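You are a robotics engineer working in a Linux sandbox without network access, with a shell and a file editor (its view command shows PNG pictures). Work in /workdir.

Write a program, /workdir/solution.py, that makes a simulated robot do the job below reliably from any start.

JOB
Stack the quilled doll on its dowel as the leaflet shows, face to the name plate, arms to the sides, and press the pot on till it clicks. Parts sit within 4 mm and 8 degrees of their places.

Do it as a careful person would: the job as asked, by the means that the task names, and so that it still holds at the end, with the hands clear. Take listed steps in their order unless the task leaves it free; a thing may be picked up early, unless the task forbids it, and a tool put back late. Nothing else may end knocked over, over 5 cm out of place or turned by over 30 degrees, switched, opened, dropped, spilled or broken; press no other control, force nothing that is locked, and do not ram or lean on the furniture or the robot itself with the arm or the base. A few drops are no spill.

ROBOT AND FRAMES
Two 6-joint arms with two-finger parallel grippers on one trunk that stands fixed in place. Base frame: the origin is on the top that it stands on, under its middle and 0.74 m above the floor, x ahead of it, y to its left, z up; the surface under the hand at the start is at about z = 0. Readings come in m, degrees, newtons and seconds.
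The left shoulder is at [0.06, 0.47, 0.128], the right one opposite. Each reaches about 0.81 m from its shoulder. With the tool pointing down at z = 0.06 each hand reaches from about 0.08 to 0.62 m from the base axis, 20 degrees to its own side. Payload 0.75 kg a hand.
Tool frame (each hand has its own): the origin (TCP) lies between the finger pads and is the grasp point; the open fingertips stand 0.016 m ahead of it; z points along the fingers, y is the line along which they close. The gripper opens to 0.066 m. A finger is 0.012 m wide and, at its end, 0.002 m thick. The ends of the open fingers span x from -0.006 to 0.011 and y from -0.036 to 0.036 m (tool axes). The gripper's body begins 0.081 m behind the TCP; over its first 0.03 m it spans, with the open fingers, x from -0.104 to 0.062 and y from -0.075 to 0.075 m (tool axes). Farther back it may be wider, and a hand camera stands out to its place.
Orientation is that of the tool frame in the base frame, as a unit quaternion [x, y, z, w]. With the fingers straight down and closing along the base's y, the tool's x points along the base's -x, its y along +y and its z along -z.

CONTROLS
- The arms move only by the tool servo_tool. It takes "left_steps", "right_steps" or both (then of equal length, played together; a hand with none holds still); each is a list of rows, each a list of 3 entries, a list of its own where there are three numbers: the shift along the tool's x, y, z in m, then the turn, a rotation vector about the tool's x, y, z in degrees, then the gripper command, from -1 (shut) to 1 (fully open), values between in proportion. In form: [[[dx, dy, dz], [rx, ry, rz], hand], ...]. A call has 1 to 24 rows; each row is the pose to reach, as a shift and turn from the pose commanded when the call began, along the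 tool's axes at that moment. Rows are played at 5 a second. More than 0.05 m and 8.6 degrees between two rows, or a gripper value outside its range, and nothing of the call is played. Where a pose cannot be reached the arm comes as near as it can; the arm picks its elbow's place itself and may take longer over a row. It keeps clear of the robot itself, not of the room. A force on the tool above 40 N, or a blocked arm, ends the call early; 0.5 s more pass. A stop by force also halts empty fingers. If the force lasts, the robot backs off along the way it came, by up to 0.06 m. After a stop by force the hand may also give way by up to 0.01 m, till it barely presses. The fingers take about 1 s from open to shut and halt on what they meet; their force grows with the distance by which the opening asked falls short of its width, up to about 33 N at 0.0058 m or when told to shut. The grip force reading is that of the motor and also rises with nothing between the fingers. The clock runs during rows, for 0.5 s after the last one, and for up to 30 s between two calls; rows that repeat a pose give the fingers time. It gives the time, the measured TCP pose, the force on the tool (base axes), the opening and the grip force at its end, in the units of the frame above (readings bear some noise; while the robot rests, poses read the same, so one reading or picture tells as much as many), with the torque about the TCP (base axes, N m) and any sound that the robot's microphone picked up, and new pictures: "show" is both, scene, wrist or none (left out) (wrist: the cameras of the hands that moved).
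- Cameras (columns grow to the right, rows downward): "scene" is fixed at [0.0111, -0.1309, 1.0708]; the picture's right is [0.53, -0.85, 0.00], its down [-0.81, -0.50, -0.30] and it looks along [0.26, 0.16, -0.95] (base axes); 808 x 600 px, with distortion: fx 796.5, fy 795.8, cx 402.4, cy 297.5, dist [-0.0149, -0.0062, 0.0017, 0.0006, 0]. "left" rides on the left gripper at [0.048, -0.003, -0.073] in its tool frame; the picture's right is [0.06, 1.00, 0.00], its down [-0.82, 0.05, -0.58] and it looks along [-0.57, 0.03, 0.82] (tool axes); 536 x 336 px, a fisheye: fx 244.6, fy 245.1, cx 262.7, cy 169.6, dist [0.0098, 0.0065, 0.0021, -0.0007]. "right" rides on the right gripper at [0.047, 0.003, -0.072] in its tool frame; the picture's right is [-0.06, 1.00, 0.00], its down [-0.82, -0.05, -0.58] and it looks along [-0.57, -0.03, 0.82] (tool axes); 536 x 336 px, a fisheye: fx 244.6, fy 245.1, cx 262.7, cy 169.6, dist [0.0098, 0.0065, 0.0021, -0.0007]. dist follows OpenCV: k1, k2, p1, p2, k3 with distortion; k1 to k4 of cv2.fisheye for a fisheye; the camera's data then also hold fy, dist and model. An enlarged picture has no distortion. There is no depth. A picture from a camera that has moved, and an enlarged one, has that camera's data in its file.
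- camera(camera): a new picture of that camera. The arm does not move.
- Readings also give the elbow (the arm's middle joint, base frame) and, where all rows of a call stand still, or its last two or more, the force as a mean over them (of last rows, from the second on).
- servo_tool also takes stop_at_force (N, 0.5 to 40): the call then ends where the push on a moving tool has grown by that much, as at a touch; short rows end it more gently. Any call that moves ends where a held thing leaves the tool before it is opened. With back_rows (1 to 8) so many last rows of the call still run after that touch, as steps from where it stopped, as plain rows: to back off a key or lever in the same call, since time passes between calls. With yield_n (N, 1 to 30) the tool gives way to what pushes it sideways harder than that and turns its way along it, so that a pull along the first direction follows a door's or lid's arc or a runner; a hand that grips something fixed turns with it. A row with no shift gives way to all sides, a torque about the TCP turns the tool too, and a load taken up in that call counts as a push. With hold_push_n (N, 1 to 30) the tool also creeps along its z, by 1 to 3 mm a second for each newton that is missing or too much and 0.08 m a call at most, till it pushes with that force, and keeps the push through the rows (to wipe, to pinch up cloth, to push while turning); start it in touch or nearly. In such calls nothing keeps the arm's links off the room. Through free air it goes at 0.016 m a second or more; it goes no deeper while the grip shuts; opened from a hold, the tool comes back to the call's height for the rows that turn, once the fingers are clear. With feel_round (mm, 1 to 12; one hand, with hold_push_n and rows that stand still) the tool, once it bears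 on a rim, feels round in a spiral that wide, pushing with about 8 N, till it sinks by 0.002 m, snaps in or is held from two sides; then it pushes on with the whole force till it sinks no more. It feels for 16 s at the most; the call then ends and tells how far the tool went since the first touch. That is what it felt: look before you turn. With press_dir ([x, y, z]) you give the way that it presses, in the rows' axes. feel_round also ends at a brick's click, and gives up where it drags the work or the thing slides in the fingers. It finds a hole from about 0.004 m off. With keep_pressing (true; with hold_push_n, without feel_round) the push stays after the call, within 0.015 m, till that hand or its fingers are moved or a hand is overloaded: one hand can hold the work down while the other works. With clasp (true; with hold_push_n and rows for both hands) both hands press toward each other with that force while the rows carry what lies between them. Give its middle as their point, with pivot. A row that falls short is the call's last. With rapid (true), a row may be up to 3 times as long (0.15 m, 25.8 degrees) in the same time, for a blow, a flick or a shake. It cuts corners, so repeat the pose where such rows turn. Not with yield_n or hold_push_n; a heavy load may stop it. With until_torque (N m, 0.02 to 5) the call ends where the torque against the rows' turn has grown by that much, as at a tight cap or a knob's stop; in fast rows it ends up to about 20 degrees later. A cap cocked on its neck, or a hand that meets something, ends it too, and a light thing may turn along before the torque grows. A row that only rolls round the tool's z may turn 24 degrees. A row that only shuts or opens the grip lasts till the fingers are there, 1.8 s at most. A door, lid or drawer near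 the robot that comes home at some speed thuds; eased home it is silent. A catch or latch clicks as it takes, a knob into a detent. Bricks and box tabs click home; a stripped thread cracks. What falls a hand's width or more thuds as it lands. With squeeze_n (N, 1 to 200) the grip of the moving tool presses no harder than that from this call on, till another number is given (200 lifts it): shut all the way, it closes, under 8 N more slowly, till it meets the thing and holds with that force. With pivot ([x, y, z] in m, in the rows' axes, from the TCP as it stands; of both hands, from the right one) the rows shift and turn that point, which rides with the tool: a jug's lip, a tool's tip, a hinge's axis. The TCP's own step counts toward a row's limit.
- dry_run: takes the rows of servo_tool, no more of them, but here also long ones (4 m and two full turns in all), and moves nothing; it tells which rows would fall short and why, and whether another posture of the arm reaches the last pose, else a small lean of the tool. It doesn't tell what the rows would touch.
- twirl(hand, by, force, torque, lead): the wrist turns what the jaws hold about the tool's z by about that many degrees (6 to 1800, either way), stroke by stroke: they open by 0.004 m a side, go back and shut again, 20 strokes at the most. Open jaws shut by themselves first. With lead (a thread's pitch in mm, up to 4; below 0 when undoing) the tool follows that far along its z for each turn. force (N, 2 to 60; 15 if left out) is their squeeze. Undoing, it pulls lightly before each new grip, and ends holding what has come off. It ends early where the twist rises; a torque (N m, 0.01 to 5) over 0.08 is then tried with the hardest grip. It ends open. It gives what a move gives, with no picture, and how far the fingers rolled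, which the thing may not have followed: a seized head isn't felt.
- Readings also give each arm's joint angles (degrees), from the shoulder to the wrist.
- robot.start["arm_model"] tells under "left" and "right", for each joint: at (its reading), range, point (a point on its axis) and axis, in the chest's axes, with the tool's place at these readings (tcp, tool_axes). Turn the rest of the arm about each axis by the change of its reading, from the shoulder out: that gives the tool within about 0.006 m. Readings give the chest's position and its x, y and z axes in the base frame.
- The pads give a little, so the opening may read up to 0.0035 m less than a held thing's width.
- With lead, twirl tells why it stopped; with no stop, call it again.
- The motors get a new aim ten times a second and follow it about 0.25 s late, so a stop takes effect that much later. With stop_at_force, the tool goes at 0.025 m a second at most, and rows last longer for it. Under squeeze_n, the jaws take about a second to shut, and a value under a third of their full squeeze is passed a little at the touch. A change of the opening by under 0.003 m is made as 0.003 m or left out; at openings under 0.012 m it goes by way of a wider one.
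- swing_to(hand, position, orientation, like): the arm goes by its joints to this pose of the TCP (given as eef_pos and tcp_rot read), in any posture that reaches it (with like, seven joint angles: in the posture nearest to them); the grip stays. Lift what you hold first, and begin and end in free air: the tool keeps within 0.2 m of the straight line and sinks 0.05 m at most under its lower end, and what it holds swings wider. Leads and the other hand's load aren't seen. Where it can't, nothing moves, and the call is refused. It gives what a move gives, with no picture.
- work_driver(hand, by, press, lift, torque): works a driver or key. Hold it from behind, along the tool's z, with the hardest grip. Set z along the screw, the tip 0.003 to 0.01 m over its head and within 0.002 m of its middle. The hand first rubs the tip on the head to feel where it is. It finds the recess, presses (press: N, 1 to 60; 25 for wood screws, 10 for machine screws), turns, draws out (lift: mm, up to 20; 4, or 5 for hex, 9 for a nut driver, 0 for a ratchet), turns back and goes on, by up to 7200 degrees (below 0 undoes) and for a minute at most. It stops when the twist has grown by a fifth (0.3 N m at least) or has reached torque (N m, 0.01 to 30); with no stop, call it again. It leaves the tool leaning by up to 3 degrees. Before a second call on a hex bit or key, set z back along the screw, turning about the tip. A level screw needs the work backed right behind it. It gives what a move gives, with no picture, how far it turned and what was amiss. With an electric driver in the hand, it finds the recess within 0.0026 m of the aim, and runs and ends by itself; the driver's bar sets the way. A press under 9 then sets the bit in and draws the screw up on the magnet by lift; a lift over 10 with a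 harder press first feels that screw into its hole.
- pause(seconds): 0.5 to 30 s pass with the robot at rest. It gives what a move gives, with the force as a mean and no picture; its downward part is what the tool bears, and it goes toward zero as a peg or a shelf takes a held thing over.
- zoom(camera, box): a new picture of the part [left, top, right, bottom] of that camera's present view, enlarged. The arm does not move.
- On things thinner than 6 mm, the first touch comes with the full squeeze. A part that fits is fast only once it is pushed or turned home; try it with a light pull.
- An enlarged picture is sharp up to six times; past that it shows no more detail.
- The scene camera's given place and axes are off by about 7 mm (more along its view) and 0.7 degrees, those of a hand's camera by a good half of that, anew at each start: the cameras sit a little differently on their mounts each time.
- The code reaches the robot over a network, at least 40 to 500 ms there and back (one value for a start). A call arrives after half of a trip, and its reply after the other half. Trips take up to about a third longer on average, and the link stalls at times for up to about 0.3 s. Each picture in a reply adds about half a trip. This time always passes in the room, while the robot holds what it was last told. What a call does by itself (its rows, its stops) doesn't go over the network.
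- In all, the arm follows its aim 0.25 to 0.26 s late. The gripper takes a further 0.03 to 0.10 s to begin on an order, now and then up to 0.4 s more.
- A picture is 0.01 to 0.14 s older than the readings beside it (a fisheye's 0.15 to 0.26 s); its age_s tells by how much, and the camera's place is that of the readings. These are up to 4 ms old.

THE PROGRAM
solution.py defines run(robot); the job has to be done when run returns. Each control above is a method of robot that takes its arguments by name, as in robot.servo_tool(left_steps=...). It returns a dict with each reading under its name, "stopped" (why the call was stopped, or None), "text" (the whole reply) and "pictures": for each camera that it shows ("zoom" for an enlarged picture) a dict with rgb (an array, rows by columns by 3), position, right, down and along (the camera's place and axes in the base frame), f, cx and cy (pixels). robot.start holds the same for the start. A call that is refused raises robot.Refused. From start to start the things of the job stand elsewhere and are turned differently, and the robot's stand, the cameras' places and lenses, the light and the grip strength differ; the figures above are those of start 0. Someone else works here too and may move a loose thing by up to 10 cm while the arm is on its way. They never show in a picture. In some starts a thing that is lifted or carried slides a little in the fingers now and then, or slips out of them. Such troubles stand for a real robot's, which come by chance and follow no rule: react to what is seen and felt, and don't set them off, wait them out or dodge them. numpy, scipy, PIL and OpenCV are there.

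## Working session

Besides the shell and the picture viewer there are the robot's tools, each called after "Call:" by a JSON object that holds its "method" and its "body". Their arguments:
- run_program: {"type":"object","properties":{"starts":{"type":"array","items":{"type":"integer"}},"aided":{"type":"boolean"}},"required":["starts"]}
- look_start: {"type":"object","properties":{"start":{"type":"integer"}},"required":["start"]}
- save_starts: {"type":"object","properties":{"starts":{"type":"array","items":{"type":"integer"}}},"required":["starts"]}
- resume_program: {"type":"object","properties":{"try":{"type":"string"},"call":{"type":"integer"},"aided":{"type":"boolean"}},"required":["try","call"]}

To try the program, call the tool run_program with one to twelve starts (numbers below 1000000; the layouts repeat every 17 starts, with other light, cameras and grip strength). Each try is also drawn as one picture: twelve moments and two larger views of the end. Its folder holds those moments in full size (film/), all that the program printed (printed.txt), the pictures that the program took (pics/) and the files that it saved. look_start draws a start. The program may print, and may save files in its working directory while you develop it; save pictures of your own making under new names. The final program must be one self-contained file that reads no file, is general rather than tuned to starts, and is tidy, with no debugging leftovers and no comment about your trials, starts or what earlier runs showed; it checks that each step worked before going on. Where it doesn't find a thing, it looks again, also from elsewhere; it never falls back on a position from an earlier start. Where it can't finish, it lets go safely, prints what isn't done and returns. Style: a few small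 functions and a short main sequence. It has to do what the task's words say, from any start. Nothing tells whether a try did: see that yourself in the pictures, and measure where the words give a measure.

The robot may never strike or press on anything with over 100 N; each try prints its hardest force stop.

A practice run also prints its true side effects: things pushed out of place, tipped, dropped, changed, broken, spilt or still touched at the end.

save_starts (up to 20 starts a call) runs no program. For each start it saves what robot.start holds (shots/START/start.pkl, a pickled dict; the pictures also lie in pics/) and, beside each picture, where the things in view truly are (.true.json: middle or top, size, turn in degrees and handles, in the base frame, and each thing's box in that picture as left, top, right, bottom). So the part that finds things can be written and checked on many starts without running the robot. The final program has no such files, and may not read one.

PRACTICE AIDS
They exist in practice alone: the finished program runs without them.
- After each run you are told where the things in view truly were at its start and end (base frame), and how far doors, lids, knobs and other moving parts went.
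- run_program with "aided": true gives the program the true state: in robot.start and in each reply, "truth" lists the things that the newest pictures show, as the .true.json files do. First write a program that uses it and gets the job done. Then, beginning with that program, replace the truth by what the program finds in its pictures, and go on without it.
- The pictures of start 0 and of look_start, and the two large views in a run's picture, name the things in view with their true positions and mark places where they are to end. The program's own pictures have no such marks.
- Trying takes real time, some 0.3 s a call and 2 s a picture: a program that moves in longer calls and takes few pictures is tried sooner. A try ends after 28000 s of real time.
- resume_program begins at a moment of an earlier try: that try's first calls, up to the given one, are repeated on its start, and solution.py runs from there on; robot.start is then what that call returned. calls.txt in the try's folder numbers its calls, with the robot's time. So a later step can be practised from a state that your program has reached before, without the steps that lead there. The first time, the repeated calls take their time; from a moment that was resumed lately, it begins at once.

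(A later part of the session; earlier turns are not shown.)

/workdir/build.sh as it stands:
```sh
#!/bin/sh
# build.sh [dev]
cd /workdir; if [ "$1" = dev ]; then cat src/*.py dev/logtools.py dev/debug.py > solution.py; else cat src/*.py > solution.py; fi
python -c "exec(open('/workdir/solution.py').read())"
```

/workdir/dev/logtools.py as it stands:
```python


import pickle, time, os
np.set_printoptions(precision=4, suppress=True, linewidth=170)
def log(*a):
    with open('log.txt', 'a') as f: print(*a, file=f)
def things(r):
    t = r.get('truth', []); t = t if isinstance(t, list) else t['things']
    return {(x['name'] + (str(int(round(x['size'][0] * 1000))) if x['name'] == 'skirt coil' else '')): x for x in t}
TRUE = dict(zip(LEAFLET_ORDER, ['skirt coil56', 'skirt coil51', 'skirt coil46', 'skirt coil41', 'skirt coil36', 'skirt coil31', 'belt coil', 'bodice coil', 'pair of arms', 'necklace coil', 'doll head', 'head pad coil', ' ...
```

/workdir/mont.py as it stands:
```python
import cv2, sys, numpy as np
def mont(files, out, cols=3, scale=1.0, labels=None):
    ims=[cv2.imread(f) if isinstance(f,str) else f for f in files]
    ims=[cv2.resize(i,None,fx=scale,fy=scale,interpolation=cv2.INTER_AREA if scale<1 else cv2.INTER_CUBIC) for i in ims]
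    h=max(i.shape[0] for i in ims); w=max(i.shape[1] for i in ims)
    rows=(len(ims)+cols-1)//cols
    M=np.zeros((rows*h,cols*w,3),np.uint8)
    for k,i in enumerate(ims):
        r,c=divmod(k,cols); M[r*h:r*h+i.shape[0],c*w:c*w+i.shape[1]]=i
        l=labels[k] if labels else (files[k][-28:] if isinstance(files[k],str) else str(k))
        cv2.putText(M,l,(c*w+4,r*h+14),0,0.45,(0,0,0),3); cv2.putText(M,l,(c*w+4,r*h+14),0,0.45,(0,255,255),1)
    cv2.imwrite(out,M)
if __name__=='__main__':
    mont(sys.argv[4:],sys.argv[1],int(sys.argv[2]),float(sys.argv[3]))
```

```bash
cd /workdir && cat src/a_geom.py src/b_models.py
```

```text
"""Stack the quilled doll on its dowel and press the pot on.

The hand cameras first calibrate both arms on the cork boards and map the table. Each part is
then found by fitting its shape to enlarged pictures, gripped, measured again in the fingers,
guided down the dowel and checked on its seat. Poses are 4 x 4 matrices; lengths are in metres.
"""
import re
from contextlib import suppress
from functools import cached_property
from itertools import combinations, cycle

import cv2
import numpy as np
from scipy.ndimage import percentile_filter
from scipy.optimize import least_squares
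from scipy.spatial.distance import cdist
from scipy.spatial.transform import Rotation

MM = 0.001
UP = np.array([0.0, 0.0, 1.0])
DIRECTIONS = Rotation.from_euler("yz", np.c_[np.arccos(np.linspace(-1, 1, 150)), 2.4 * np.arange(150)]).apply(UP)


class Setback(Exception):
    """A step did not work and may be tried again."""


TROUBLE = Setback, ValueError, cv2.error  # a useless picture may also make the arithmetic fail


# ---------------------------------------------------------------- geometry

def unit(v):
    return v / np.maximum(np.linalg.norm(v, axis=-1, keepdims=True), 1e-12)


def shift(p):
    """Pure translation(s)."""
    p = np.asarray(p, float)
    T = np.tile(np.eye(4), p.shape[:-1] + (1, 1))
    T[..., :3, 3] = p
    return T


def spin(rotvec):
    """Pure rotation(s) by a rotation vector in radians."""
    T = shift(np.zeros(np.shape(rotvec)))
    R = Rotation.from_rotvec(np.reshape(rotvec, (-1, 3))).as_matrix()
    T[..., :3, :3] = R.reshape(T.shape[:-2] + (3, 3))
    return T


def turn(axis, degrees):
    return spin(np.multiply.outer(np.radians(degrees), np.eye(3)["xyz".index(axis)]))


def inverse(T):
    return np.linalg.inv(T)


def origin(T):
    return T[..., :3, 3]


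def apart(a, b):
    return np.linalg.norm(origin(a) - origin(b), axis=-1)


def raised(T, height):
    return shift(np.multiply.outer(height, UP)) @ T


def moved_to(T, p):
    return shift(p - origin(T)) @ T


def turned_toward(T, point):
    """The pose turned about its own z so that its x comes nearest to a point."""
    x, y, _ = transform(inverse(T), point)[0]
    return T @ spin(np.arctan2(y, x) * UP)


def rotate(T, vectors):
    return vectors @ np.swapaxes(T[..., :3, :3], -1, -2)


def transform(T, points):
    return rotate(T, points) + T[..., None, :3, 3]


def rotvec_of(T):
    R = Rotation.from_matrix(T[..., :3, :3].reshape(-1, 3, 3))
    return R.as_rotvec().reshape(T.shape[:-2] + (3,))


def angle_of(T):
    return np.degrees(np.linalg.norm(rotvec_of(T), axis=-1))


def tilt_of(T):
    return np.degrees(np.arccos(np.clip(T[..., 2, 2], -1, 1)))


def yaw_of(T):
    return np.degrees(np.arctan2(-T[..., 0, 1], T[..., 1, 1]))


def wrap(degrees, period=360):
    return (degrees + period / 2) % period - period / 2


def grid(*axes):
    """All combinations of the given values, one to a row."""
    return np.stack(np.meshgrid(*axes, indexing="ij"), -1).reshape(-1, len(axes)).astype(float)


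# ---------------------------------------------------------------- shapes of the things

class Lathe:
    """A turned solid; its outside and its bore are given by (radius, height) pairs in mm."""

    def __init__(self, profile, colour, bore=None, frame=np.eye(4)):
        self.outer, self.colour, self.frame = np.array(profile) * MM, colour, frame
        self.inner = np.array(bore or [(0, profile[0][1]), (0, profile[-1][1])]) * MM
        self.corners = np.vstack([self.outer, self.inner[::-1]])
        self.sides = np.roll(self.corners, -1, 0) - self.corners
        self.normals = unit(self.sides[:, ::-1] * [1, -1])

    @staticmethod
    def swept(rz, angle):
        return np.stack([rz[:, 0] * np.cos(angle), rz[:, 0] * np.sin(angle), rz[:, 1]], -1)

    def contains(self, points):
        x, y, z = transform(inverse(self.frame), points).T
        outer = np.interp(z, self.outer[:, 1], self.outer[:, 0], left=0, right=0)
        inner = np.interp(z, self.inner[:, 1], self.inner[:, 0])
        return (np.hypot(x, y) < outer - 0.02 * MM) & (np.hypot(x, y) > inner + 0.02 * MM)

    def rims(self, eye):
        """Points and tangents of the circles that show as edges."""
        angle = np.linspace(0, 2 * np.pi, int(20 + 2500 * self.outer[:, 0].max()), endpoint=False)
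        outward = eye[0] * np.cos(angle) + eye[1] * np.sin(angle)
        facing = (self.normals[:, :1] * (outward - self.corners[:, :1])
                  + self.normals[:, 1:] * (eye[2] - self.corners[:, 1:])) > 0
        sharp = (self.normals * np.roll(self.normals, 1, 0)).sum(1) < 0.77
        shows = (facing != np.roll(facing, 1, 0)) | (facing & sharp[:, None])
        edge_on = abs(eye[2] - self.corners[:, 1]) < 0.15 * np.hypot(*eye[:2])  # the points would crowd on a line
        shows[edge_on, ::2] = shows[edge_on & (np.arange(len(shows)) >= len(self.outer))] = False
        i, k = np.nonzero(shows & (self.corners[:, :1] > 0))
        return self.swept(self.corners[i], angle[k]), np.c_[-np.sin(angle[k]), np.cos(angle[k]), 0 * k]

    def flanks(self, eye):
        """Points and tangents of the straight lines where the surface curves out of sight."""
        i, rz = self.along_sides(len(self.outer) - 1, 1.2 * MM)
        normal = self.normals[i]
        cosine = (rz[:, 0] - normal[:, 1] * (eye[2] - rz[:, 1]) / normal[:, 0]) / (np.hypot(*eye[:2]) + 1e-9)
        seen = np.repeat(np.nonzero(abs(cosine) < 1)[0], 2)
        angle = np.arctan2(eye[1], eye[0]) + np.arccos(cosine[seen]) * (-1) ** np.arange(len(seen))
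        return self.swept(rz[seen], angle), self.swept(unit(self.sides[i[seen]]), angle)

    def along_sides(self, count, spacing):
        steps = np.ceil(np.linalg.norm(self.sides[:count], axis=1) / spacing).astype(int)
        i = np.repeat(np.arange(count), steps)
        share = np.concatenate([(np.arange(n) + 0.5) / n for n in steps])
        return i, self.corners[i] + self.sides[i] * share[:, None]

    def outline(self, eye):
        eye = transform(inverse(self.frame), eye)[0]
        points, tangents = map(np.vstack, zip(self.rims(eye), self.flanks(eye)))
        return transform(self.frame, points), rotate(self.frame, tangents)

    def line(self, angles, heights):
        """Points and tangents of a line on the outside."""
        points = self.swept(np.c_[np.interp(heights, self.outer[:, 1], self.outer[:, 0]), heights], angles)
        return points, unit(np.gradient(points, axis=0))

    def surface(self, spacing):
        """Evenly spread points and normals of the outside."""
        i, rz = self.along_sides(len(self.corners), spacing / 8)
        outside = (i <= len(self.outer)) | (i == len(self.corners) - 1)
        area = np.cumsum(2 * np.pi * rz[:, 0] * spacing / 8 * outside)
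        k = np.searchsorted(area, np.arange(spacing ** 2 / 2, area[-1], spacing ** 2))
        angle = np.arange(len(k)) * np.pi * (3 - 5 ** 0.5)
        return (transform(self.frame, self.swept(rz[k], angle)),
                rotate(self.frame, self.swept(self.normals[i[k]], angle)))


class Solid:
    """Lathes joined together, with further edges given as points and tangents."""

    def __init__(self, lathes, edges, depth):
        self.lathes, self.edges = lathes, edges
        self.probes = np.geomspace(0.3 * MM, depth, int(10 + 300 * depth))

    def contains(self, points):
        return np.any([lathe.contains(points) for lathe in self.lathes], axis=0)

    def hides(self, points, toward_eye):
        rays = points + self.probes[:, None, None] * toward_eye
        return self.contains(rays.reshape(-1, 3)).reshape(len(rays), -1).any(0)

    def outline(self, eye):
        """Points and tangents of the edges that are seen from `eye`."""
        points, tangents = map(np.vstack, zip(*(lathe.outline(eye) for lathe in self.lathes), *self.edges))
        seen = ~self.hides(points, unit(eye - points))
        return points[seen], tangents[seen]


class Part(Solid):
    """A part of the doll: z runs up its hole, x to its front, the origin is where it is gripped.

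    `period` is the turn after which it looks the same (0 if round); `two_sided` parts have no top;
    `markings` are lines painted on the first lathe, each as angles in degrees and heights in mm.
    """

    def __init__(self, name, lathes, period=0, two_sided=False, markings=()):
        super().__init__(lathes, [lathes[0].line(np.radians(angles), z * MM) for angles, z in markings], 0.04)
        self.name, self.period, self.two_sided = name, period, two_sided
        self.colour, body = lathes[0].colour, lathes[0].outer
        self.radius, self.below, self.above = body[:, 0].max(), -body[0, 1], body[-1, 1]
        self.spacing = MM + self.radius / 12
        surfaces = [lathe.surface(self.spacing) for lathe in lathes]
        points, normals = map(np.vstack, zip(*surfaces))
        paint = np.repeat([lathe.colour for lathe in lathes], [len(s[0]) for s in surfaces])
        bare = ~self.contains(points + 0.1 * MM * normals)
        self.points, self.normals, self.paint = points[bare], normals[bare], paint[bare]
        self.extent = np.linalg.norm(points, axis=1).max()
        self.screened = np.array([self.hides(self.points, way) & (self.normals @ way > 0.2) for way in DIRECTIONS])


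def bored(profile, colour):
    low, high = profile[0][1], profile[-1][1]
    return Lathe(profile, colour, [(4.2, low), (3.5, low + 0.8), (3.5, high - 0.8), (4.2, high)])


def coil(name, colour, diameter, height=10):
    return Part(name, [bored([(diameter / 2, -height / 2), (diameter / 2, height / 2)], colour)], two_sided=True)


def pair_of_arms():
    across = turn("x", 90)
    forearm = [(1, -2.6), (2.3, -1.6), (2.8, 0), (2.8, 23), (3.7, 25), (3.4, 28), (2, 30.3), (0.01, 31)]
    return Part("pair of arms", [
        bored([(13.5, -4.5), (13.5, 4.5)], "blue"),
        Lathe([(4.3, -24), (4.3, 24)], "blue", frame=across),
        Lathe([(2.8, -39), (2.8, 39)], "skin", frame=across),
        *(Lathe(forearm, "skin", frame=turn("z", side) @ shift([0, 40 * MM, 0]) @ turn("x", -2)) for side in (0, 180))
    ], period=180)


def doll_head():
    half = [(14, 2), (13.2, 5.8), (11.2, 9.6), (8, 13)]
    skull = bored([(r, -z) for r, z in half[::-1]] + half, "hair")
    bun = Lathe([(6.1, 12.5), (7.2, 15.6), (4.4, 20.4)], "hair", frame=raised(turn("y", -90), -0.6 * MM))
    around = np.linspace(0, 2 * np.pi, 14, endpoint=False)
    features = [(side + 12.5 * np.cos(around), z + high * np.sin(around))
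                for side, z, high in ((-25.5, 0.5, 2.1), (25.5, 0.5, 2.1), (0, -7.2, 1))]
    sides, heights = np.array([(75, -13), (77.5, -9), (74, -4), (60, 2), (42, 5.8), (30, 7.2), (15, 8.25), (0, 8.55)]).T
    z = 8.55 - 21 * np.linspace(-1, 1, 61) ** 2
    hairline = np.interp(z, heights, sides) * np.sign(np.arange(-30, 31)), z
    head = Part("head", [skull, bun], period=360, markings=[hairline, *features])
    x, y, z = head.points.T / MM
    head.paint[(abs(z) > 12.9) | (abs(np.degrees(np.arctan2(y, x))) < np.interp(z, heights, sides))] = "skin"
    return head


def water_pot():
    outside = [(9, -12.5), (13.5, -8.5), (15.5, -3.8), (15.5, 4.3), (12.3, 9.5), (7.3, 12.5), (7.3, 14.5), (10.5, 18.5)]
    inside = [(4, -12.5), (3.2, -11.7), (3.2, 0), (0, 0), (0, 8.8), (6, 8.8), (6, 15.3), (9, 18.5)]
    pot = Part("pot", [Lathe(outside, "clay", inside)], markings=[(np.arange(0, 360, 4), np.full(90, -3.6))])
    pot.paint[abs(pot.points[:, 2] + 1.6 * MM) < 2 * MM] = "pale"
    return pot


BODICE = Part("bodice", [bored([(11.5, -15), (13.5, -2), (13.5, 5)], "blue")])
ARMS, HEAD, POT = pair_of_arms(), doll_head(), water_pot()
LEAFLET_ORDER = [
    coil("red skirt coil", "red", 56), coil("yellow skirt coil", "yellow", 51),
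    coil("teal skirt coil", "teal", 46), coil("orange skirt coil", "orange", 41),
    coil("purple skirt coil", "purple", 36), coil("pink skirt coil", "pink", 31),
    coil("belt", "green", 22), BODICE, ARMS, coil("necklace", "gold", 17, 9), HEAD,
    coil("head pad", "white", 23, 9), POT]

BASE_HALF, BASE_TOP, DOWEL_TOP = 48 * MM, 22 * MM, 179 * MM
DOLL_FOOT = 24 * MM


def seat_height(part):
    """Height of the part's origin in the finished doll."""
    under = LEAFLET_ORDER[:LEAFLET_ORDER.index(part)]
    return DOLL_FOOT + sum(p.below + p.above for p in under) + part.below


class StandOutline:
    """The edges of the stand and of the parts on it, as seen from one place; x points to the name plate."""

    def __init__(self, stacked, eye):
        top = DOWEL_TOP / MM
        lathes = [Lathe([(3, 120), (3, top - 3), (1.4, top)], "wood")]
        for part in stacked:
            lathes.append(Lathe(part.lathes[0].outer / MM, part.colour, frame=shift(seat_height(part) * UP)))
        ledges, edges = [(BASE_HALF - 0.2 * MM, BASE_TOP - 0.8 * MM), (50 * MM, 7.5 * MM), (50 * MM, 0.5 * MM)], []
        for side in turn("z", [0, 90, 180, 270]):
            x, z = max(ledges, key=lambda ledge: (ledge[0] - eye @ side[:3, 0]) / (eye[2] - ledge[1]))
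            points = transform(side, grid([x], np.linspace(-0.9 * x, 0.9 * x, 30), [z]))
            edges.append((points, np.tile(side[:3, 1], (len(points), 1))))
        self.edges = Solid(lathes, edges, 0.15).outline(eye)

    def outline(self, _eye):
        return self.edges
```

```bash
cd /workdir && sed -n 1,150p src/c_vision.py; cat src/e_calib.py
```

```text
# ---------------------------------------------------------------- vision

TABLE_RGB = np.array([0.56, 0.62, 0.59])  # pictures are balanced so that the table has this colour
COLOURS = {  # hue, its tolerance, least and most saturation
    "red": (1, 8, 0.42, 1), "yellow": (60, 17, 0.28, 1), "teal": (165, 14, 0.34, 1),
    "orange": (33, 13, 0.56, 1), "purple": (271, 20, 0.24, 1), "pink": (324, 22, 0.14, 0.6),
    "green": (103, 18, 0.32, 1), "blue": (215, 14, 0.34, 1), "gold": (48, 11, 0.34, 1),
    "clay": (15, 7, 0.54, 1), "skin": (26, 12, 0.3, 1), "cork": (33, 7, 0.36, 0.58),
    "wood": (12, 16, 0.1, 0.53), "brass": (50, 12, 0.33, 1), "pale": (0, 360, -1, 0.5)}
CONVINCING = {HEAD: 1.2, ARMS: 1.28}  # fits that identify these parts; plainer shapes need more
FINGER = np.array([(-3.6, 0, 16), (6.2, 0, 16), (-3.6, 2, 16), (6.2, 2, 16),
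                   (-21, 3, -40), (29, 3, -40), (29, 28, -40), (29, 60, -50), (-35, 5, -75), (-35, 60, -75)]) * MM


def colour_map(rgb, colour, size=None):
    """How surely, from 0 to 1, each pixel has that colour; `size` is the thing's width in pixels."""
    hue, saturation, value = cv2.split(cv2.cvtColor(rgb, cv2.COLOR_RGB2HSV))
    warmth = rgb[..., 0] / (rgb[..., 1] + 1e-6)
    if colour in COLOURS:
        middle, tolerance, least, most = COLOURS[colour]
        if colour == "orange":  # it pales in bright light, and cork in the shade comes close to it
            least += np.interp(value, [0.3, 0.66, 0.78], [0.075, -0.015, -0.14])
        margins = [(tolerance - abs(wrap(hue - middle))) / 3, (saturation - least) / 0.06,
                   (most + 0.03 - saturation) / 0.06, (value - 0.14) / 0.04]
    elif colour == "hair":
        margins = [(0.52 - value / surroundings(value, size, 75)) / 0.1, (0.4 - saturation) / 0.1,
                   np.maximum(warmth - 0.95, 0.12 - value) / 0.03]
    elif colour == "dark":
        margins = [(0.7 - value / surroundings(value, size)) / 0.3]
    else:
        margins = [(value / surroundings(value, size) - 1.15) / 0.1, (0.16 - saturation) / 0.06,
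                   (warmth - 0.93) / 0.02]
    return np.clip(0.5 + np.min(margins, axis=0), 0, 1).astype(np.float32)


def surroundings(value, size, percentile=50):
    """Brightness around each pixel."""
    small = cv2.resize(value, None, fx=6 / size, fy=6 / size, interpolation=cv2.INTER_AREA)
    return cv2.resize(percentile_filter(small, percentile, 13), value.shape[::-1]) + 0.001


def sample(image, uv, outside=np.nan):
    u, v = np.float32(uv[..., 0]), np.float32(uv[..., 1])
    return cv2.remap(image, u, v, cv2.INTER_LINEAR, borderMode=cv2.BORDER_CONSTANT, borderValue=(outside,) * 4)


def camera_pose(picture):
    T = shift(picture["position"])
    T[:3, :3] = np.column_stack([picture["right"], picture["down"], picture["along"]])
    return shift(origin(T)) @ spin(rotvec_of(T))


def table_colour(pixels):
    """The colour of the table, given pixels in which it is the commonest pale thing."""
    pixels = pixels.reshape(-1, 3).astype(float)
    pale = pixels[pixels.max(1) < 1.35 * pixels.min(1)]
    return np.median(pale[pale[:, 1] > 0.6 * np.percentile(pale[:, 1], 70)], axis=0)


class View:
    """An undistorted picture with its camera's pose."""

    def __init__(self, picture, pose, gain):
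        self.picture, self.gain, self.pose, self.eye = picture, gain.copy(), pose, origin(pose)
        self.f, self.centre = picture["f"], np.array([picture["cx"], picture["cy"]])
        self.clear = np.ones(picture["rgb"].shape[:2], np.float32)

    def balanced(self):
        return cv2.GaussianBlur(np.float32(self.picture["rgb"] * self.gain), (0, 0), 0.8)

    @cached_property
    def shades(self):
        return np.sqrt(self.balanced())

    @cached_property
    def rgb(self):
        red, green, blue = cv2.split(self.balanced())
        burnt_out = red > 250 * self.gain[0]
        return cv2.merge([np.where(burnt_out, np.maximum(red + (red - blue) / 8, green), red), green, blue])

    def project(self, points):
        local = (points - self.eye) @ self.pose[:3, :3]
        return self.centre + self.f * local[..., :2] / np.maximum(local[..., 2:], MM)

    def own_rays(self, uv):
        return unit(np.insert((uv - self.centre) / self.f, 2, 1, axis=-1))

    def rays(self, uv):
        return rotate(self.pose, self.own_rays(uv))

    def on_level(self, uv, height):
        """The points at this height that show in these pixels."""
        rays = self.rays(uv)
        return self.eye + rays * (height - self.eye[2]) / np.minimum(rays[..., 2:], -0.01)

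    def pixels_per_metre(self, point):
        return self.f / max((point - self.eye) @ self.pose[:3, 2], 0.02)

    def hide(self, points):
        """Disregard what lies behind the hull of these points."""
        ahead = points[(points - self.eye) @ self.pose[:3, 2] > 5 * MM]
        if len(ahead):
            hull = cv2.convexHull(np.int32(self.project(ahead)))
            cv2.fillConvexPoly(self.clear, hull, 0)
            cv2.polylines(self.clear, [hull], True, 0, int(3 + self.f / 100))

    def colours_at(self, points):
        """What the view shows at these points; not a number where it does not show them."""
        return sample(np.where(self.clear[..., None] > 0, self.rgb, np.float32(np.nan)), self.project(points))


def edge_offsets(view, uv, normals, reach):
    """How far along each normal the likeliest edge lies; its contrast; whether it is in sight."""
    steps = np.arange(-reach - 2, reach + 3.0)
    line = uv[:, None] + normals[:, None] * steps[:, None]
    shades = sample(view.shades, line, 0)
    slope = np.linalg.norm(shades[:, 2:] - shades[:, :-2], axis=2)
    before, here, after = slope[:, :-2], slope[:, 1:-1], slope[:, 2:]
    clear = sample(view.clear, line, 0) > 0.99
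    peaks = here * (here >= before) * (here >= after) * clear[:, :-4] * clear[:, 4:]
    best = np.arange(len(uv)), np.argmax(peaks * np.exp(-(steps[2:-2] / reach) ** 2), axis=1)
    finer = 0.5 * (before - after)[best] / np.minimum((before - 2 * here + after)[best], -1e-9)
    return best[1] - reach + np.clip(finer, -1, 1), peaks[best], clear[:, reach + 2]


def fit_edges(view, shape, pose, reaches, expected=None, firmness=(1, 1, 1, 3, 3, 3)):
    """Move a pose till the shape's outline lies on the picture's edges: (pose, how well each point fits).

    `firmness` ties it to the expected pose, in pixels for each metre and radian of departure.
    """
    expected, tie = pose if expected is None else expected, np.square(firmness, dtype=float)
    for reach in reaches:
        points, tangents = shape.outline(origin(inverse(pose) @ view.pose))
        if not len(points):
            return expected, np.zeros(1)
        points = transform(pose, points)
        uv = view.project(points)
        normals = unit(view.project(points + 1e-5 * rotate(pose, tangents)) - uv)[:, ::-1] * [1, -1]
        offset, contrast, seen = edge_offsets(view, uv, normals, reach)
        slopes = np.stack([((view.project(points + 1e-6 * e) - uv) * normals).sum(1) for e in np.eye(3)], 1) / 1e-6
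        J = np.c_[slopes, np.cross(points - origin(pose), slopes)]
        back = np.r_[origin(expected) - origin(pose), rotvec_of(expected @ inverse(pose))]
        step = np.zeros(6)
        for spread in np.linspace(reach, 0.3 * reach, 4):
            weight = np.minimum(contrast / 0.04, 1) ** 2 * seen / (1 + ((offset - J @ step) / spread) ** 2) ** 2
            step = np.linalg.solve(J.T * weight @ J + np.diag(tie), J.T @ (weight * offset) + tie * back)
        pose = moved_to(spin(step[3:]) @ pose, origin(pose) + step[:3])
    fits = np.minimum(contrast / 0.025, 1) ** 2 * np.exp(-((offset - J @ step) / 1.3) ** 2)
    return pose, np.pad(fits[seen], (0, max(len(seen) // 3 + 1 - seen.sum(), 0)))

# ---------------------------------------------------------------- calibration

BOARD_TOP = 8 * MM
TIP_CORNERS = np.array([(6.2 * MM, -OPEN / 2, 16 * MM), (6.2 * MM, OPEN / 2, 16 * MM)])


def fingertip_rays(arm, views):
    """Lines of sight to the corners of the open fingertips, which stay dark in every view."""
    light = np.percentile([view.picture["rgb"][..., 1] for view in views], 80, axis=0)
    dark = cv2.resize(light, None, fx=4, fy=4) < 0.62 * np.percentile(light, 65)
    dark = cv2.morphologyEx(np.uint8(dark), cv2.MORPH_OPEN, np.ones((3, 3)))
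    borders = cv2.findContours(dark, cv2.RETR_EXTERNAL, cv2.CHAIN_APPROX_NONE)[0]
    rays = views[0].own_rays((np.vstack([b for b in borders if cv2.contourArea(b) > dark.size / 80])[:, 0] - 1.5) / 4)
    x, y, z = rotate(arm.stated_mount, rays).T
    return rays[[np.argmax((x - 0.5 * abs(y)) / z - 9 * (y * side < 0)) for side in (-1, 1)]]


def cork_mask(view):
    cork = np.uint8(colour_map(cv2.blur(view.rgb, (5, 5)), "cork") > 0.3)
    return cv2.erode(cv2.morphologyEx(cork, cv2.MORPH_OPEN, np.ones((21, 21))), np.ones((7, 7)))


def cork_specks(view):
    """Pixels and descriptions of the specks in the cork."""
    finder = cv2.SIFT_create(1200, contrastThreshold=0.004)
    specks, looks = finder.detectAndCompute(view.picture["rgb"][..., 0].copy(), cork_mask(view))
    return np.reshape([speck.pt for speck in specks], (-1, 2)) - 0.25, looks


def cork_matches(views):
    """Specks that show in two views: the numbers of the views, and the rays in their cameras."""
    uv, looks = zip(*map(cork_specks, views))
    numbers, rays = [], []
    for a, b in combinations([i for i in range(len(views)) if len(uv[i]) > 20], 2):
        near = cdist(views[a].on_level(uv[a], BOARD_TOP), views[b].on_level(uv[b], BOARD_TOP)) < 0.08
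        rivals = cv2.BFMatcher().knnMatch(looks[a], looks[b], 2, mask=np.uint8(near))
        pairs = np.array([(uv[a][m[0].queryIdx], uv[b][m[0].trainIdx])
                          for m in rivals if len(m) == 2 and m[0].distance < 0.8 * m[1].distance])
        if len(pairs) >= 12:
            pairs = pairs[cv2.findHomography(pairs[:, 0], pairs[:, 1], cv2.RANSAC, 1.2)[1].ravel() > 0]
        if len(pairs) >= 12:
            pairs = pairs[::len(pairs) // 30 + 1]
            numbers += [(a, b)] * len(pairs)
            rays.append(np.stack([views[a].own_rays(pairs[:, 0]), views[b].own_rays(pairs[:, 1])], 1))
    if len(rays) < len(views) / 2:
        raise Setback("too little of the cork boards is in view to calibrate the arms")
    return np.array(numbers), np.vstack(rays)


def calibrate(table_views, finger_views):
    """Set the joint offsets and camera mounts for which all views agree; both are given by arm."""
    arms = list(table_views)
    numbers, rays = cork_matches([view for arm in arms for view in table_views[arm]])
    tips = {arm: fingertip_rays(arm, finger_views[arm]) for arm in arms}
    stated = {arm: np.array([camera_pose(view.picture) for view in table_views[arm]]) for arm in arms}

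    def misfit(errors):
        for arm, error in zip(arms, errors.reshape(2, -1)):
            arm.offsets = error[:6] * [1.5, 1.5, 1.5, 3, 3, 3]
            arm.mount = arm.stated_mount @ shift(error[6:9] * [3, 3, 7] * MM) @ spin(0.005 * error[9:12])
            arm.tool = shift(1.5 * MM * error[12:])
        cameras = np.vstack([arm.true_camera(stated[arm]) for arm in arms])[numbers]
        eye, ray = origin(cameras), rotate(cameras, rays[..., None, :])[..., 0, :]
        specks = eye + ray * (BOARD_TOP - eye[..., 2:]) / ray[..., 2:]
        corners = np.ravel([unit(transform(inverse(arm.mount), TIP_CORNERS)) - tips[arm] for arm in arms])
        return np.r_[np.diff(specks[..., :2], axis=1).ravel() / MM, np.tile(np.r_[corners * 400, errors / 2], 20)]

    rough = least_squares(misfit, np.zeros(30), loss="soft_l1", max_nfev=30).x
    if np.median(abs(misfit(least_squares(misfit, rough, loss="cauchy", max_nfev=15).x))) > 1:
        misfit(np.zeros(30))
        raise Setback("the pictures of the cork boards do not agree")
```

```bash
cd /workdir && ./build.sh && awk 'length>120' solution.py | wc -l && grep -n -i "truth\|pickle\|open(\|debug" solution.py | head; python -m pyflakes solution.py 2>&1 | head -5; cp solution.py dev/final_v3.py; wc -l solution.py
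```

```text
0
python3.13: No module named pyflakes
1598 solution.py
```

Call:
{"method": "run_program", "body": {"starts": [119,130,142,150,135,132,148,117]}}

```text
start 119: the program ran to its end; ended at 1229 s after 673 calls; force stops 0; side effects: none; picture: runs/033_start119/film.png
truly, at the start (base frame, m): doll stand middle [0.25, -0.075, 0.09], turned -90.0 degrees; skirt coil middle [0.277, 0.177, 0.013], turned 3.0 degrees; skirt coil middle [0.267, 0.021, 0.013], turned -13.0 degrees; skirt coil middle [0.085, 0.126, 0.005], turned -112.0 degrees; skirt coil middle [0.386, 0.066, 0.013], turned 19.0 degrees; skirt coil middle [0.314, -0.161, 0.012], turned 163.0 degrees; skirt coil middle [0.255, 0.253, 0.005], turned -90.0 degrees; belt coil middle [0.22, -0.2, 0.013], turned -90.0 degrees; bodice coil middle [0.399, -0.381, 0.013], turned 18.0 degrees; pair of arms middle [0.444, -0.25, 0.018], turned 101.0 degrees; necklace coil middle [0.394, -0.058, 0.005], turned 96.0 degrees; doll head middle [0.352, -0.418, 0.013], turned 143.0 degrees; head pad coil middle [0.415, -0.133, 0.005], turned 172.0 degrees; water pot middle [0.29, -0.26, 0.024], turned -90.0 degrees; board of skirt coils middle [0.29, 0.11, 0.004], turned -90.0 degrees; doll leaflet middle [0.554, 0.072, 0.133], turned -91.0 degrees
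truly, at the end (base frame, m): doll stand middle [0.249, -0.078, 0.09], turned -90.0 degrees; skirt coil middle [0.249, -0.079, 0.029], turned 15.0 degrees; skirt coil middle [0.249, -0.079, 0.039], turned -129.0 degrees; skirt coil middle [0.249, -0.078, 0.049], turned -74.0 degrees; skirt coil middle [0.249, -0.079, 0.059], turned 49.0 degrees; skirt coil middle [0.248, -0.078, 0.069], turned 176.0 degrees; skirt coil middle [0.248, -0.078, 0.078], turned 104.0 degrees; belt coil middle [0.248, -0.078, 0.088], turned 68.0 degrees; bodice coil middle [0.249, -0.078, 0.103], turned 169.0 degrees; pair of arms middle [0.249, -0.078, 0.131], turned 90.0 degrees; necklace coil middle [0.249, -0.078, 0.128], turned 81.0 degrees; doll head middle [0.252, -0.079, 0.145], turned -90.0 degrees; head pad coil middle [0.249, -0.078, 0.163], turned -174.0 degrees; water pot middle [0.249, -0.078, 0.184], turned 100.0 degrees; board of doll parts middle [0.291, -0.259, 0.004], turned -90.0 degrees; board of skirt coils middle [0.291, 0.11, 0.004], turned -90.0 degrees

start 130: the program ran to its end; ended at 1205 s after 749 calls; force stops 0; side effects: none; picture: runs/033_start130/film.png
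truly, at the start (base frame, m): doll stand middle [0.277, -0.025, 0.09], turned -89.0 degrees; skirt coil middle [0.392, 0.006, 0.005], turned 168.0 degrees; skirt coil middle [0.311, 0.102, 0.013], turned -114.0 degrees; skirt coil middle [0.336, 0.305, 0.005], turned -61.0 degrees; skirt coil middle [0.155, 0.137, 0.005], turned -133.0 degrees; skirt coil middle [0.185, 0.255, 0.005], turned 42.0 degrees; skirt coil middle [0.425, 0.174, 0.013], turned -58.0 degrees; belt coil middle [0.294, -0.138, 0.013], turned -159.0 degrees; bodice coil middle [0.47, -0.28, 0.013], turned 100.0 degrees; pair of arms middle [0.539, -0.217, 0.018], turned -113.0 degrees; necklace coil middle [0.416, -0.205, 0.013], turned 143.0 degrees; doll head middle [0.319, -0.346, 0.013], turned -175.0 degrees; head pad coil middle [0.418, -0.124, 0.013], turned -61.0 degrees; water pot middle [0.34, -0.21, 0.024], turned -90.0 degrees; board of doll parts middle [0.34, -0.21, 0.004], turned -90.0 degrees; board of skirt coils middle [0.34, 0.16, 0.004], turned -90.0 degrees
truly, at the end (base frame, m): doll stand middle [0.277, -0.026, 0.09], turned -89.0 degrees; skirt coil middle [0.277, -0.027, 0.029], turned 69.0 degrees; skirt coil middle [0.276, -0.026, 0.039], turned 120.0 degrees; skirt coil middle [0.277, -0.026, 0.049], turned -56.0 degrees; skirt coil middle [0.277, -0.026, 0.059], turned 70.0 degrees; skirt coil middle [0.277, -0.026, 0.069], turned -136.0 degrees; skirt coil middle [0.276, -0.026, 0.078], turned 157.0 degrees; belt coil middle [0.276, -0.026, 0.088], turned -167.0 degrees; bodice coil middle [0.276, -0.026, 0.103], turned 141.0 degrees; pair of arms middle [0.276, -0.026, 0.131], turned -89.0 degrees; necklace coil middle [0.276, -0.026, 0.128], turned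 127.0 degrees; doll head middle [0.28, -0.026, 0.145], turned -89.0 degrees; head pad coil middle [0.277, -0.026, 0.163], turned -156.0 degrees; water pot middle [0.277, -0.026, 0.184], turned 155.0 degrees; board of doll parts middle [0.341, -0.209, 0.004], turned -90.0 degrees; board of skirt coils middle [0.34, 0.16, 0.004], turned -90.0 degrees
Setback: the orange skirt coil is not in view.

start 142: the program ran to its end; ended at 1274 s after 748 calls; force stops 0; side effects: none; picture: runs/033_start142/film.png
truly, at the start (base frame, m): doll stand middle [0.125, -0.011, 0.09], turned -100.0 degrees; skirt coil middle [0.236, 0.337, 0.005], turned 20.0 degrees; skirt coil middle [0.13, 0.093, 0.013], turned 8.0 degrees; skirt coil middle [0.259, 0.046, 0.009], turned 53.0 degrees; skirt coil middle [0.037, 0.197, 0.005], turned -149.0 degrees; skirt coil middle [0.163, 0.218, 0.013], turned -53.0 degrees; skirt coil middle [0.156, 0.313, 0.005], turned -56.0 degrees; belt coil middle [0.144, -0.128, 0.013], turned -169.0 degrees; bodice coil middle [0.157, -0.262, 0.018], turned -10.0 degrees; pair of arms middle [0.398, -0.281, 0.018], turned -81.0 degrees; necklace coil middle [0.283, -0.156, 0.013], turned -93.0 degrees; doll head middle [0.269, -0.087, 0.013], turned 131.0 degrees; head pad coil middle [0.163, -0.356, 0.005], turned 29.0 degrees; water pot middle [0.203, -0.219, 0.024], turned -93.0 degrees; doll leaflet middle [0.421, 0.125, 0.133], turned -86.0 degrees; board of skirt coils middle [0.19, 0.16, 0.004], turned -90.0 degrees
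truly, at the end (base frame, m): doll stand middle [0.161, -0.05, 0.09], turned -105.0 degrees; skirt coil middle [0.161, -0.05, 0.029], turned 159.0 degrees; skirt coil middle [0.161, -0.05, 0.039], turned 36.0 degrees; skirt coil middle [0.16, -0.05, 0.049], turned 21.0 degrees; skirt coil middle [0.161, -0.05, 0.059], turned 38.0 degrees; skirt coil middle [0.16, -0.05, 0.069], turned 131.0 degrees; skirt coil middle [0.161, -0.05, 0.078], turned 125.0 degrees; belt coil middle [0.161, -0.05, 0.088], turned -13.0 degrees; bodice coil middle [0.161, -0.05, 0.103], turned -72.0 degrees; pair of arms middle [0.161, -0.05, 0.131], turned 76.0 degrees; necklace coil middle [0.161, -0.05, 0.128], turned -20.0 degrees; doll head middle [0.165, -0.051, 0.145], turned -105.0 degrees; head pad coil middle [0.161, -0.05, 0.163], turned -68.0 degrees; water pot middle [0.161, -0.05, 0.184], turned 168.0 degrees; board of doll parts middle [0.203, -0.218, 0.004], turned -94.0 degrees; doll leaflet middle [0.421, 0.125, 0.133], turned -86.0 degrees
Setback: the head needs another grip.

start 150: the program ran to its end; ended at 1226 s after 716 calls; force stops 0; side effects: none; picture: runs/033_start150/film.png
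truly, at the start (base frame, m): doll stand middle [0.176, -0.037, 0.09], turned -91.0 degrees; skirt coil middle [0.319, 0.169, 0.013], turned 16.0 degrees; skirt coil middle [0.124, 0.077, 0.013], turned -57.0 degrees; skirt coil middle [0.338, 0.284, 0.005], turned -59.0 degrees; skirt coil middle [0.286, -0.058, 0.005], turned 99.0 degrees; skirt coil middle [0.243, 0.105, 0.013], turned -5.0 degrees; skirt coil middle [0.128, 0.186, 0.013], turned 15.0 degrees; belt coil middle [0.228, -0.152, 0.013], turned -28.0 degrees; bodice coil middle [0.417, -0.248, 0.01], turned 132.0 degrees; pair of arms middle [0.309, 0.027, 0.019], turned -29.0 degrees; necklace coil middle [0.376, -0.186, 0.005], turned -88.0 degrees; doll head middle [0.206, -0.339, 0.013], turned 108.0 degrees; head pad coil middle [0.343, -0.298, 0.013], turned -154.0 degrees; water pot middle [0.24, -0.21, 0.024], turned -90.0 degrees; board of skirt coils middle [0.223, 0.142, 0.004], turned -90.0 degrees; doll leaflet middle [0.503, 0.083, 0.133], turned -94.0 degrees
truly, at the end (base frame, m): doll stand middle [0.175, -0.039, 0.09], turned -90.0 degrees; skirt coil middle [0.175, -0.038, 0.029], turned -31.0 degrees; skirt coil middle [0.175, -0.038, 0.039], turned -28.0 degrees; skirt coil middle [0.175, -0.038, 0.049], turned 135.0 degrees; skirt coil middle [0.175, -0.038, 0.059], turned 91.0 degrees; skirt coil middle [0.175, -0.038, 0.069], turned -143.0 degrees; skirt coil middle [0.175, -0.038, 0.078], turned -136.0 degrees; belt coil middle [0.175, -0.038, 0.088], turned -64.0 degrees; bodice coil middle [0.175, -0.038, 0.103], turned 175.0 degrees; pair of arms middle [0.175, -0.038, 0.131], turned -91.0 degrees; necklace coil middle [0.175, -0.038, 0.128], turned 161.0 degrees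; doll head middle [0.179, -0.038, 0.145], turned -90.0 degrees; head pad coil middle [0.175, -0.038, 0.163], turned 66.0 degrees; water pot middle [0.175, -0.039, 0.184], turned -150.0 degrees; board of doll parts middle [0.24, -0.21, 0.004], turned -90.0 degrees; board of skirt coils middle [0.223, 0.142, 0.004], turned -90.0 degrees
Setback: the head needs another grip.

start 135: the program ran to its end; ended at 1294 s after 703 calls; force stops 0; side effects: none; picture: runs/033_start135/film.png
truly, at the start (base frame, m): doll stand middle [0.291, -0.072, 0.09], turned -90.0 degrees; skirt coil middle [0.358, 0.074, 0.013], turned -73.0 degrees; skirt coil middle [0.263, 0.041, 0.013], turned 49.0 degrees; skirt coil middle [0.448, 0.015, 0.011], turned -125.0 degrees; skirt coil middle [0.429, -0.113, 0.005], turned 174.0 degrees; skirt coil middle [0.36, 0.232, 0.005], turned -64.0 degrees; skirt coil middle [0.208, 0.16, 0.005], turned 62.0 degrees; belt coil middle [0.286, -0.226, 0.013], turned -88.0 degrees; bodice coil middle [0.321, -0.334, 0.018], turned 35.0 degrees; pair of arms middle [0.474, -0.277, 0.022], turned -103.0 degrees; necklace coil middle [0.421, -0.277, 0.013], turned -178.0 degrees; doll head middle [0.414, -0.369, 0.021], turned 80.0 degrees; head pad coil middle [0.239, -0.439, 0.005], turned 104.0 degrees; water pot middle [0.358, -0.284, 0.024], turned -88.0 degrees; board of skirt coils middle [0.349, 0.111, 0.004], turned -86.0 degrees; board of doll parts middle [0.358, -0.284, 0.004], turned -88.0 degrees
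truly, at the end (base frame, m): doll stand middle [0.291, -0.073, 0.09], turned -90.0 degrees; skirt coil middle [0.291, -0.073, 0.029], turned -95.0 degrees; skirt coil middle [0.291, -0.073, 0.039], turned 147.0 degrees; skirt coil middle [0.291, -0.073, 0.049], turned -154.0 degrees; skirt coil middle [0.291, -0.073, 0.059], turned 63.0 degrees; skirt coil middle [0.291, -0.073, 0.069], turned -56.0 degrees; skirt coil middle [0.291, -0.073, 0.078], turned -66.0 degrees; belt coil middle [0.291, -0.073, 0.088], turned -57.0 degrees; bodice coil middle [0.291, -0.073, 0.103], turned -90.0 degrees; pair of arms middle [0.291, -0.073, 0.131], turned -90.0 degrees; necklace coil middle [0.291, -0.073, 0.128], turned 162.0 degrees; doll head middle [0.295, -0.073, 0.145], turned -90.0 degrees; head pad coil middle [0.291, -0.074, 0.163], turned -86.0 degrees; water pot middle [0.291, -0.073, 0.184], turned 2.0 degrees; board of doll parts middle [0.36, -0.283, 0.004], turned -88.0 degrees; board of skirt coils middle [0.349, 0.111, 0.004], turned -86.0 degrees

start 132: the program ran to its end; ended at 1302 s after 728 calls; force stops 0; side effects: none; picture: runs/033_start132/film.png
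truly, at the start (base frame, m): doll stand middle [0.264, -0.066, 0.09], turned -82.0 degrees; skirt coil middle [0.192, 0.282, 0.005], turned -4.0 degrees; skirt coil middle [0.225, 0.062, 0.013], turned -90.0 degrees; skirt coil middle [0.324, 0.261, 0.005], turned 151.0 degrees; skirt coil middle [0.077, 0.1, 0.005], turned -131.0 degrees; skirt coil middle [0.285, 0.175, 0.013], turned 71.0 degrees; skirt coil middle [0.226, 0.179, 0.013], turned 35.0 degrees; belt coil middle [0.256, -0.182, 0.013], turned -150.0 degrees; bodice coil middle [0.282, -0.419, 0.01], turned -161.0 degrees; pair of arms middle [0.389, -0.257, 0.026], turned -176.0 degrees; necklace coil middle [0.192, -0.428, 0.005], turned -31.0 degrees; doll head middle [0.352, -0.313, 0.021], turned -169.0 degrees; head pad coil middle [0.335, -0.199, 0.013], turned 166.0 degrees; water pot middle [0.29, -0.26, 0.024], turned -90.0 degrees; board of skirt coils middle [0.29, 0.11, 0.004], turned -90.0 degrees; board of doll parts middle [0.29, -0.26, 0.004], turned -90.0 degrees
truly, at the end (base frame, m): doll stand middle [0.264, -0.067, 0.09], turned -82.0 degrees; skirt coil middle [0.264, -0.067, 0.029], turned -106.0 degrees; skirt coil middle [0.264, -0.067, 0.039], turned 110.0 degrees; skirt coil middle [0.264, -0.067, 0.049], turned 82.0 degrees; skirt coil middle [0.264, -0.067, 0.059], turned 26.0 degrees; skirt coil middle [0.264, -0.067, 0.069], turned 23.0 degrees; skirt coil middle [0.264, -0.067, 0.078], turned 163.0 degrees; belt coil middle [0.264, -0.067, 0.088], turned 7.0 degrees; bodice coil middle [0.264, -0.066, 0.103], turned 157.0 degrees; pair of arms middle [0.264, -0.066, 0.131], turned 97.0 degrees; necklace coil middle [0.264, -0.066, 0.128], turned -129.0 degrees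; doll head middle [0.268, -0.066, 0.145], turned -81.0 degrees; head pad coil middle [0.264, -0.067, 0.163], turned 135.0 degrees; water pot middle [0.264, -0.067, 0.184], turned -152.0 degrees; board of doll parts middle [0.29, -0.261, 0.004], turned -90.0 degrees; board of skirt coils middle [0.29, 0.11, 0.004], turned -90.0 degrees

start 148: the program ran to its end; ended at 1216 s after 655 calls; force stops 0; side effects: none; picture: runs/033_start148/film.png
truly, at the start (base frame, m): doll stand middle [0.187, -0.045, 0.09], turned -93.0 degrees; skirt coil middle [0.06, 0.168, 0.005], turned -118.0 degrees; skirt coil middle [0.131, 0.067, 0.01], turned 40.0 degrees; skirt coil middle [0.258, 0.318, 0.005], turned -13.0 degrees; skirt coil middle [0.062, 0.278, 0.005], turned 123.0 degrees; skirt coil middle [0.308, -0.069, 0.005], turned -57.0 degrees; skirt coil middle [0.302, 0.119, 0.013], turned 22.0 degrees; belt coil middle [0.209, -0.165, 0.013], turned 109.0 degrees; bodice coil middle [0.329, -0.13, 0.018], turned -83.0 degrees; pair of arms middle [0.345, -0.318, 0.022], turned 144.0 degrees; necklace coil middle [0.129, -0.353, 0.005], turned -57.0 degrees; doll head middle [0.35, -0.001, 0.013], turned 84.0 degrees; head pad coil middle [0.442, -0.159, 0.005], turned -85.0 degrees; water pot middle [0.24, -0.21, 0.024], turned -90.0 degrees; doll leaflet middle [0.493, 0.114, 0.133], turned -90.0 degrees; board of skirt coils middle [0.259, 0.141, 0.004], turned -94.0 degrees
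truly, at the end (base frame, m): doll stand middle [0.189, -0.053, 0.09], turned -93.0 degrees; skirt coil middle [0.189, -0.053, 0.029], turned 97.0 degrees; skirt coil middle [0.189, -0.053, 0.039], turned 87.0 degrees; skirt coil middle [0.189, -0.053, 0.049], turned 3.0 degrees; skirt coil middle [0.189, -0.053, 0.059], turned -69.0 degrees; skirt coil middle [0.189, -0.053, 0.069], turned -29.0 degrees; skirt coil middle [0.189, -0.053, 0.078], turned -122.0 degrees; belt coil middle [0.189, -0.053, 0.088], turned -97.0 degrees; bodice coil middle [0.189, -0.053, 0.103], turned -66.0 degrees; pair of arms middle [0.189, -0.053, 0.131], turned -93.0 degrees; necklace coil middle [0.189, -0.053, 0.128], turned 144.0 degrees; doll head middle [0.193, -0.052, 0.145], turned -93.0 degrees; head pad coil middle [0.189, -0.052, 0.163], turned -55.0 degrees; water pot middle [0.189, -0.053, 0.184], turned -166.0 degrees; board of doll parts middle [0.24, -0.209, 0.004], turned -90.0 degrees; board of skirt coils middle [0.259, 0.141, 0.004], turned -94.0 degrees

start 117: the program ran to its end; ended at 1079 s after 680 calls; force stops 0; side effects: none; picture: runs/033_start117/film.png
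truly, at the start (base frame, m): doll stand middle [0.207, -0.039, 0.09], turned -97.0 degrees; skirt coil middle [0.328, 0.196, 0.013], turned 62.0 degrees; skirt coil middle [0.188, 0.121, 0.013], turned 149.0 degrees; skirt coil middle [0.32, 0.021, 0.005], turned -172.0 degrees; skirt coil middle [0.222, 0.345, 0.005], turned -56.0 degrees; skirt coil middle [0.073, 0.19, 0.005], turned 44.0 degrees; skirt coil middle [0.315, 0.123, 0.013], turned -106.0 degrees; belt coil middle [0.193, -0.184, 0.013], turned -180.0 degrees; bodice coil middle [0.327, -0.07, 0.01], turned 58.0 degrees; pair of arms middle [0.196, -0.34, 0.021], turned -82.0 degrees; necklace coil middle [0.285, -0.261, 0.013], turned -78.0 degrees; doll head middle [0.24, -0.143, 0.021], turned 172.0 degrees; head pad coil middle [0.36, -0.261, 0.009], turned -180.0 degrees; water pot middle [0.246, -0.218, 0.024], turned -88.0 degrees; board of doll parts middle [0.246, -0.218, 0.004], turned -88.0 degrees; doll leaflet middle [0.502, 0.114, 0.133], turned -88.0 degrees
truly, at the end (base frame, m): doll stand middle [0.206, -0.04, 0.09], turned -97.0 degrees; skirt coil middle [0.206, -0.041, 0.029], turned 25.0 degrees; skirt coil middle [0.207, -0.04, 0.039], turned 15.0 degrees; skirt coil middle [0.206, -0.04, 0.049], turned 80.0 degrees; skirt coil middle [0.206, -0.04, 0.059], turned -3.0 degrees; skirt coil middle [0.206, -0.04, 0.069], turned -111.0 degrees; skirt coil middle [0.206, -0.04, 0.078], turned 110.0 degrees; belt coil middle [0.206, -0.04, 0.088], turned -19.0 degrees; bodice coil middle [0.206, -0.04, 0.103], turned -49.0 degrees; pair of arms middle [0.206, -0.04, 0.131], turned 83.0 degrees; necklace coil middle [0.206, -0.04, 0.128], turned -137.0 degrees; doll head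 middle [0.21, -0.041, 0.145], turned -96.0 degrees; head pad coil middle [0.206, -0.04, 0.163], turned -47.0 degrees; water pot middle [0.206, -0.04, 0.184], turned -156.0 degrees; board of doll parts middle [0.245, -0.218, 0.004], turned -88.0 degrees; board of skirt coils middle [0.238, 0.173, 0.004], turned -92.0 degrees
```

```bash
cd /workdir && ls runs/033_start119/film | tail -4; ls runs/033_start119/pics | wc -l; f=""; for s in 119 130 142 150 135 132 148 117; do f="$f $(ls runs/033_start$s/pics/*.png runs/033_start$s/pics/*.jpg 2>/dev/null | tail -17 | head -1)"; done; for s in 119 130 142 150 135 132 148 117; do f="$f $(ls runs/033_start$s/pics/*.png runs/033_start$s/pics/*.jpg 2>/dev/null | tail -1)"; done; python mont.py v/a.png 4 0.7 $f
```

```text
08_734s.png
09_916s.png
10_1070s.png
11_1229s.png
370
```

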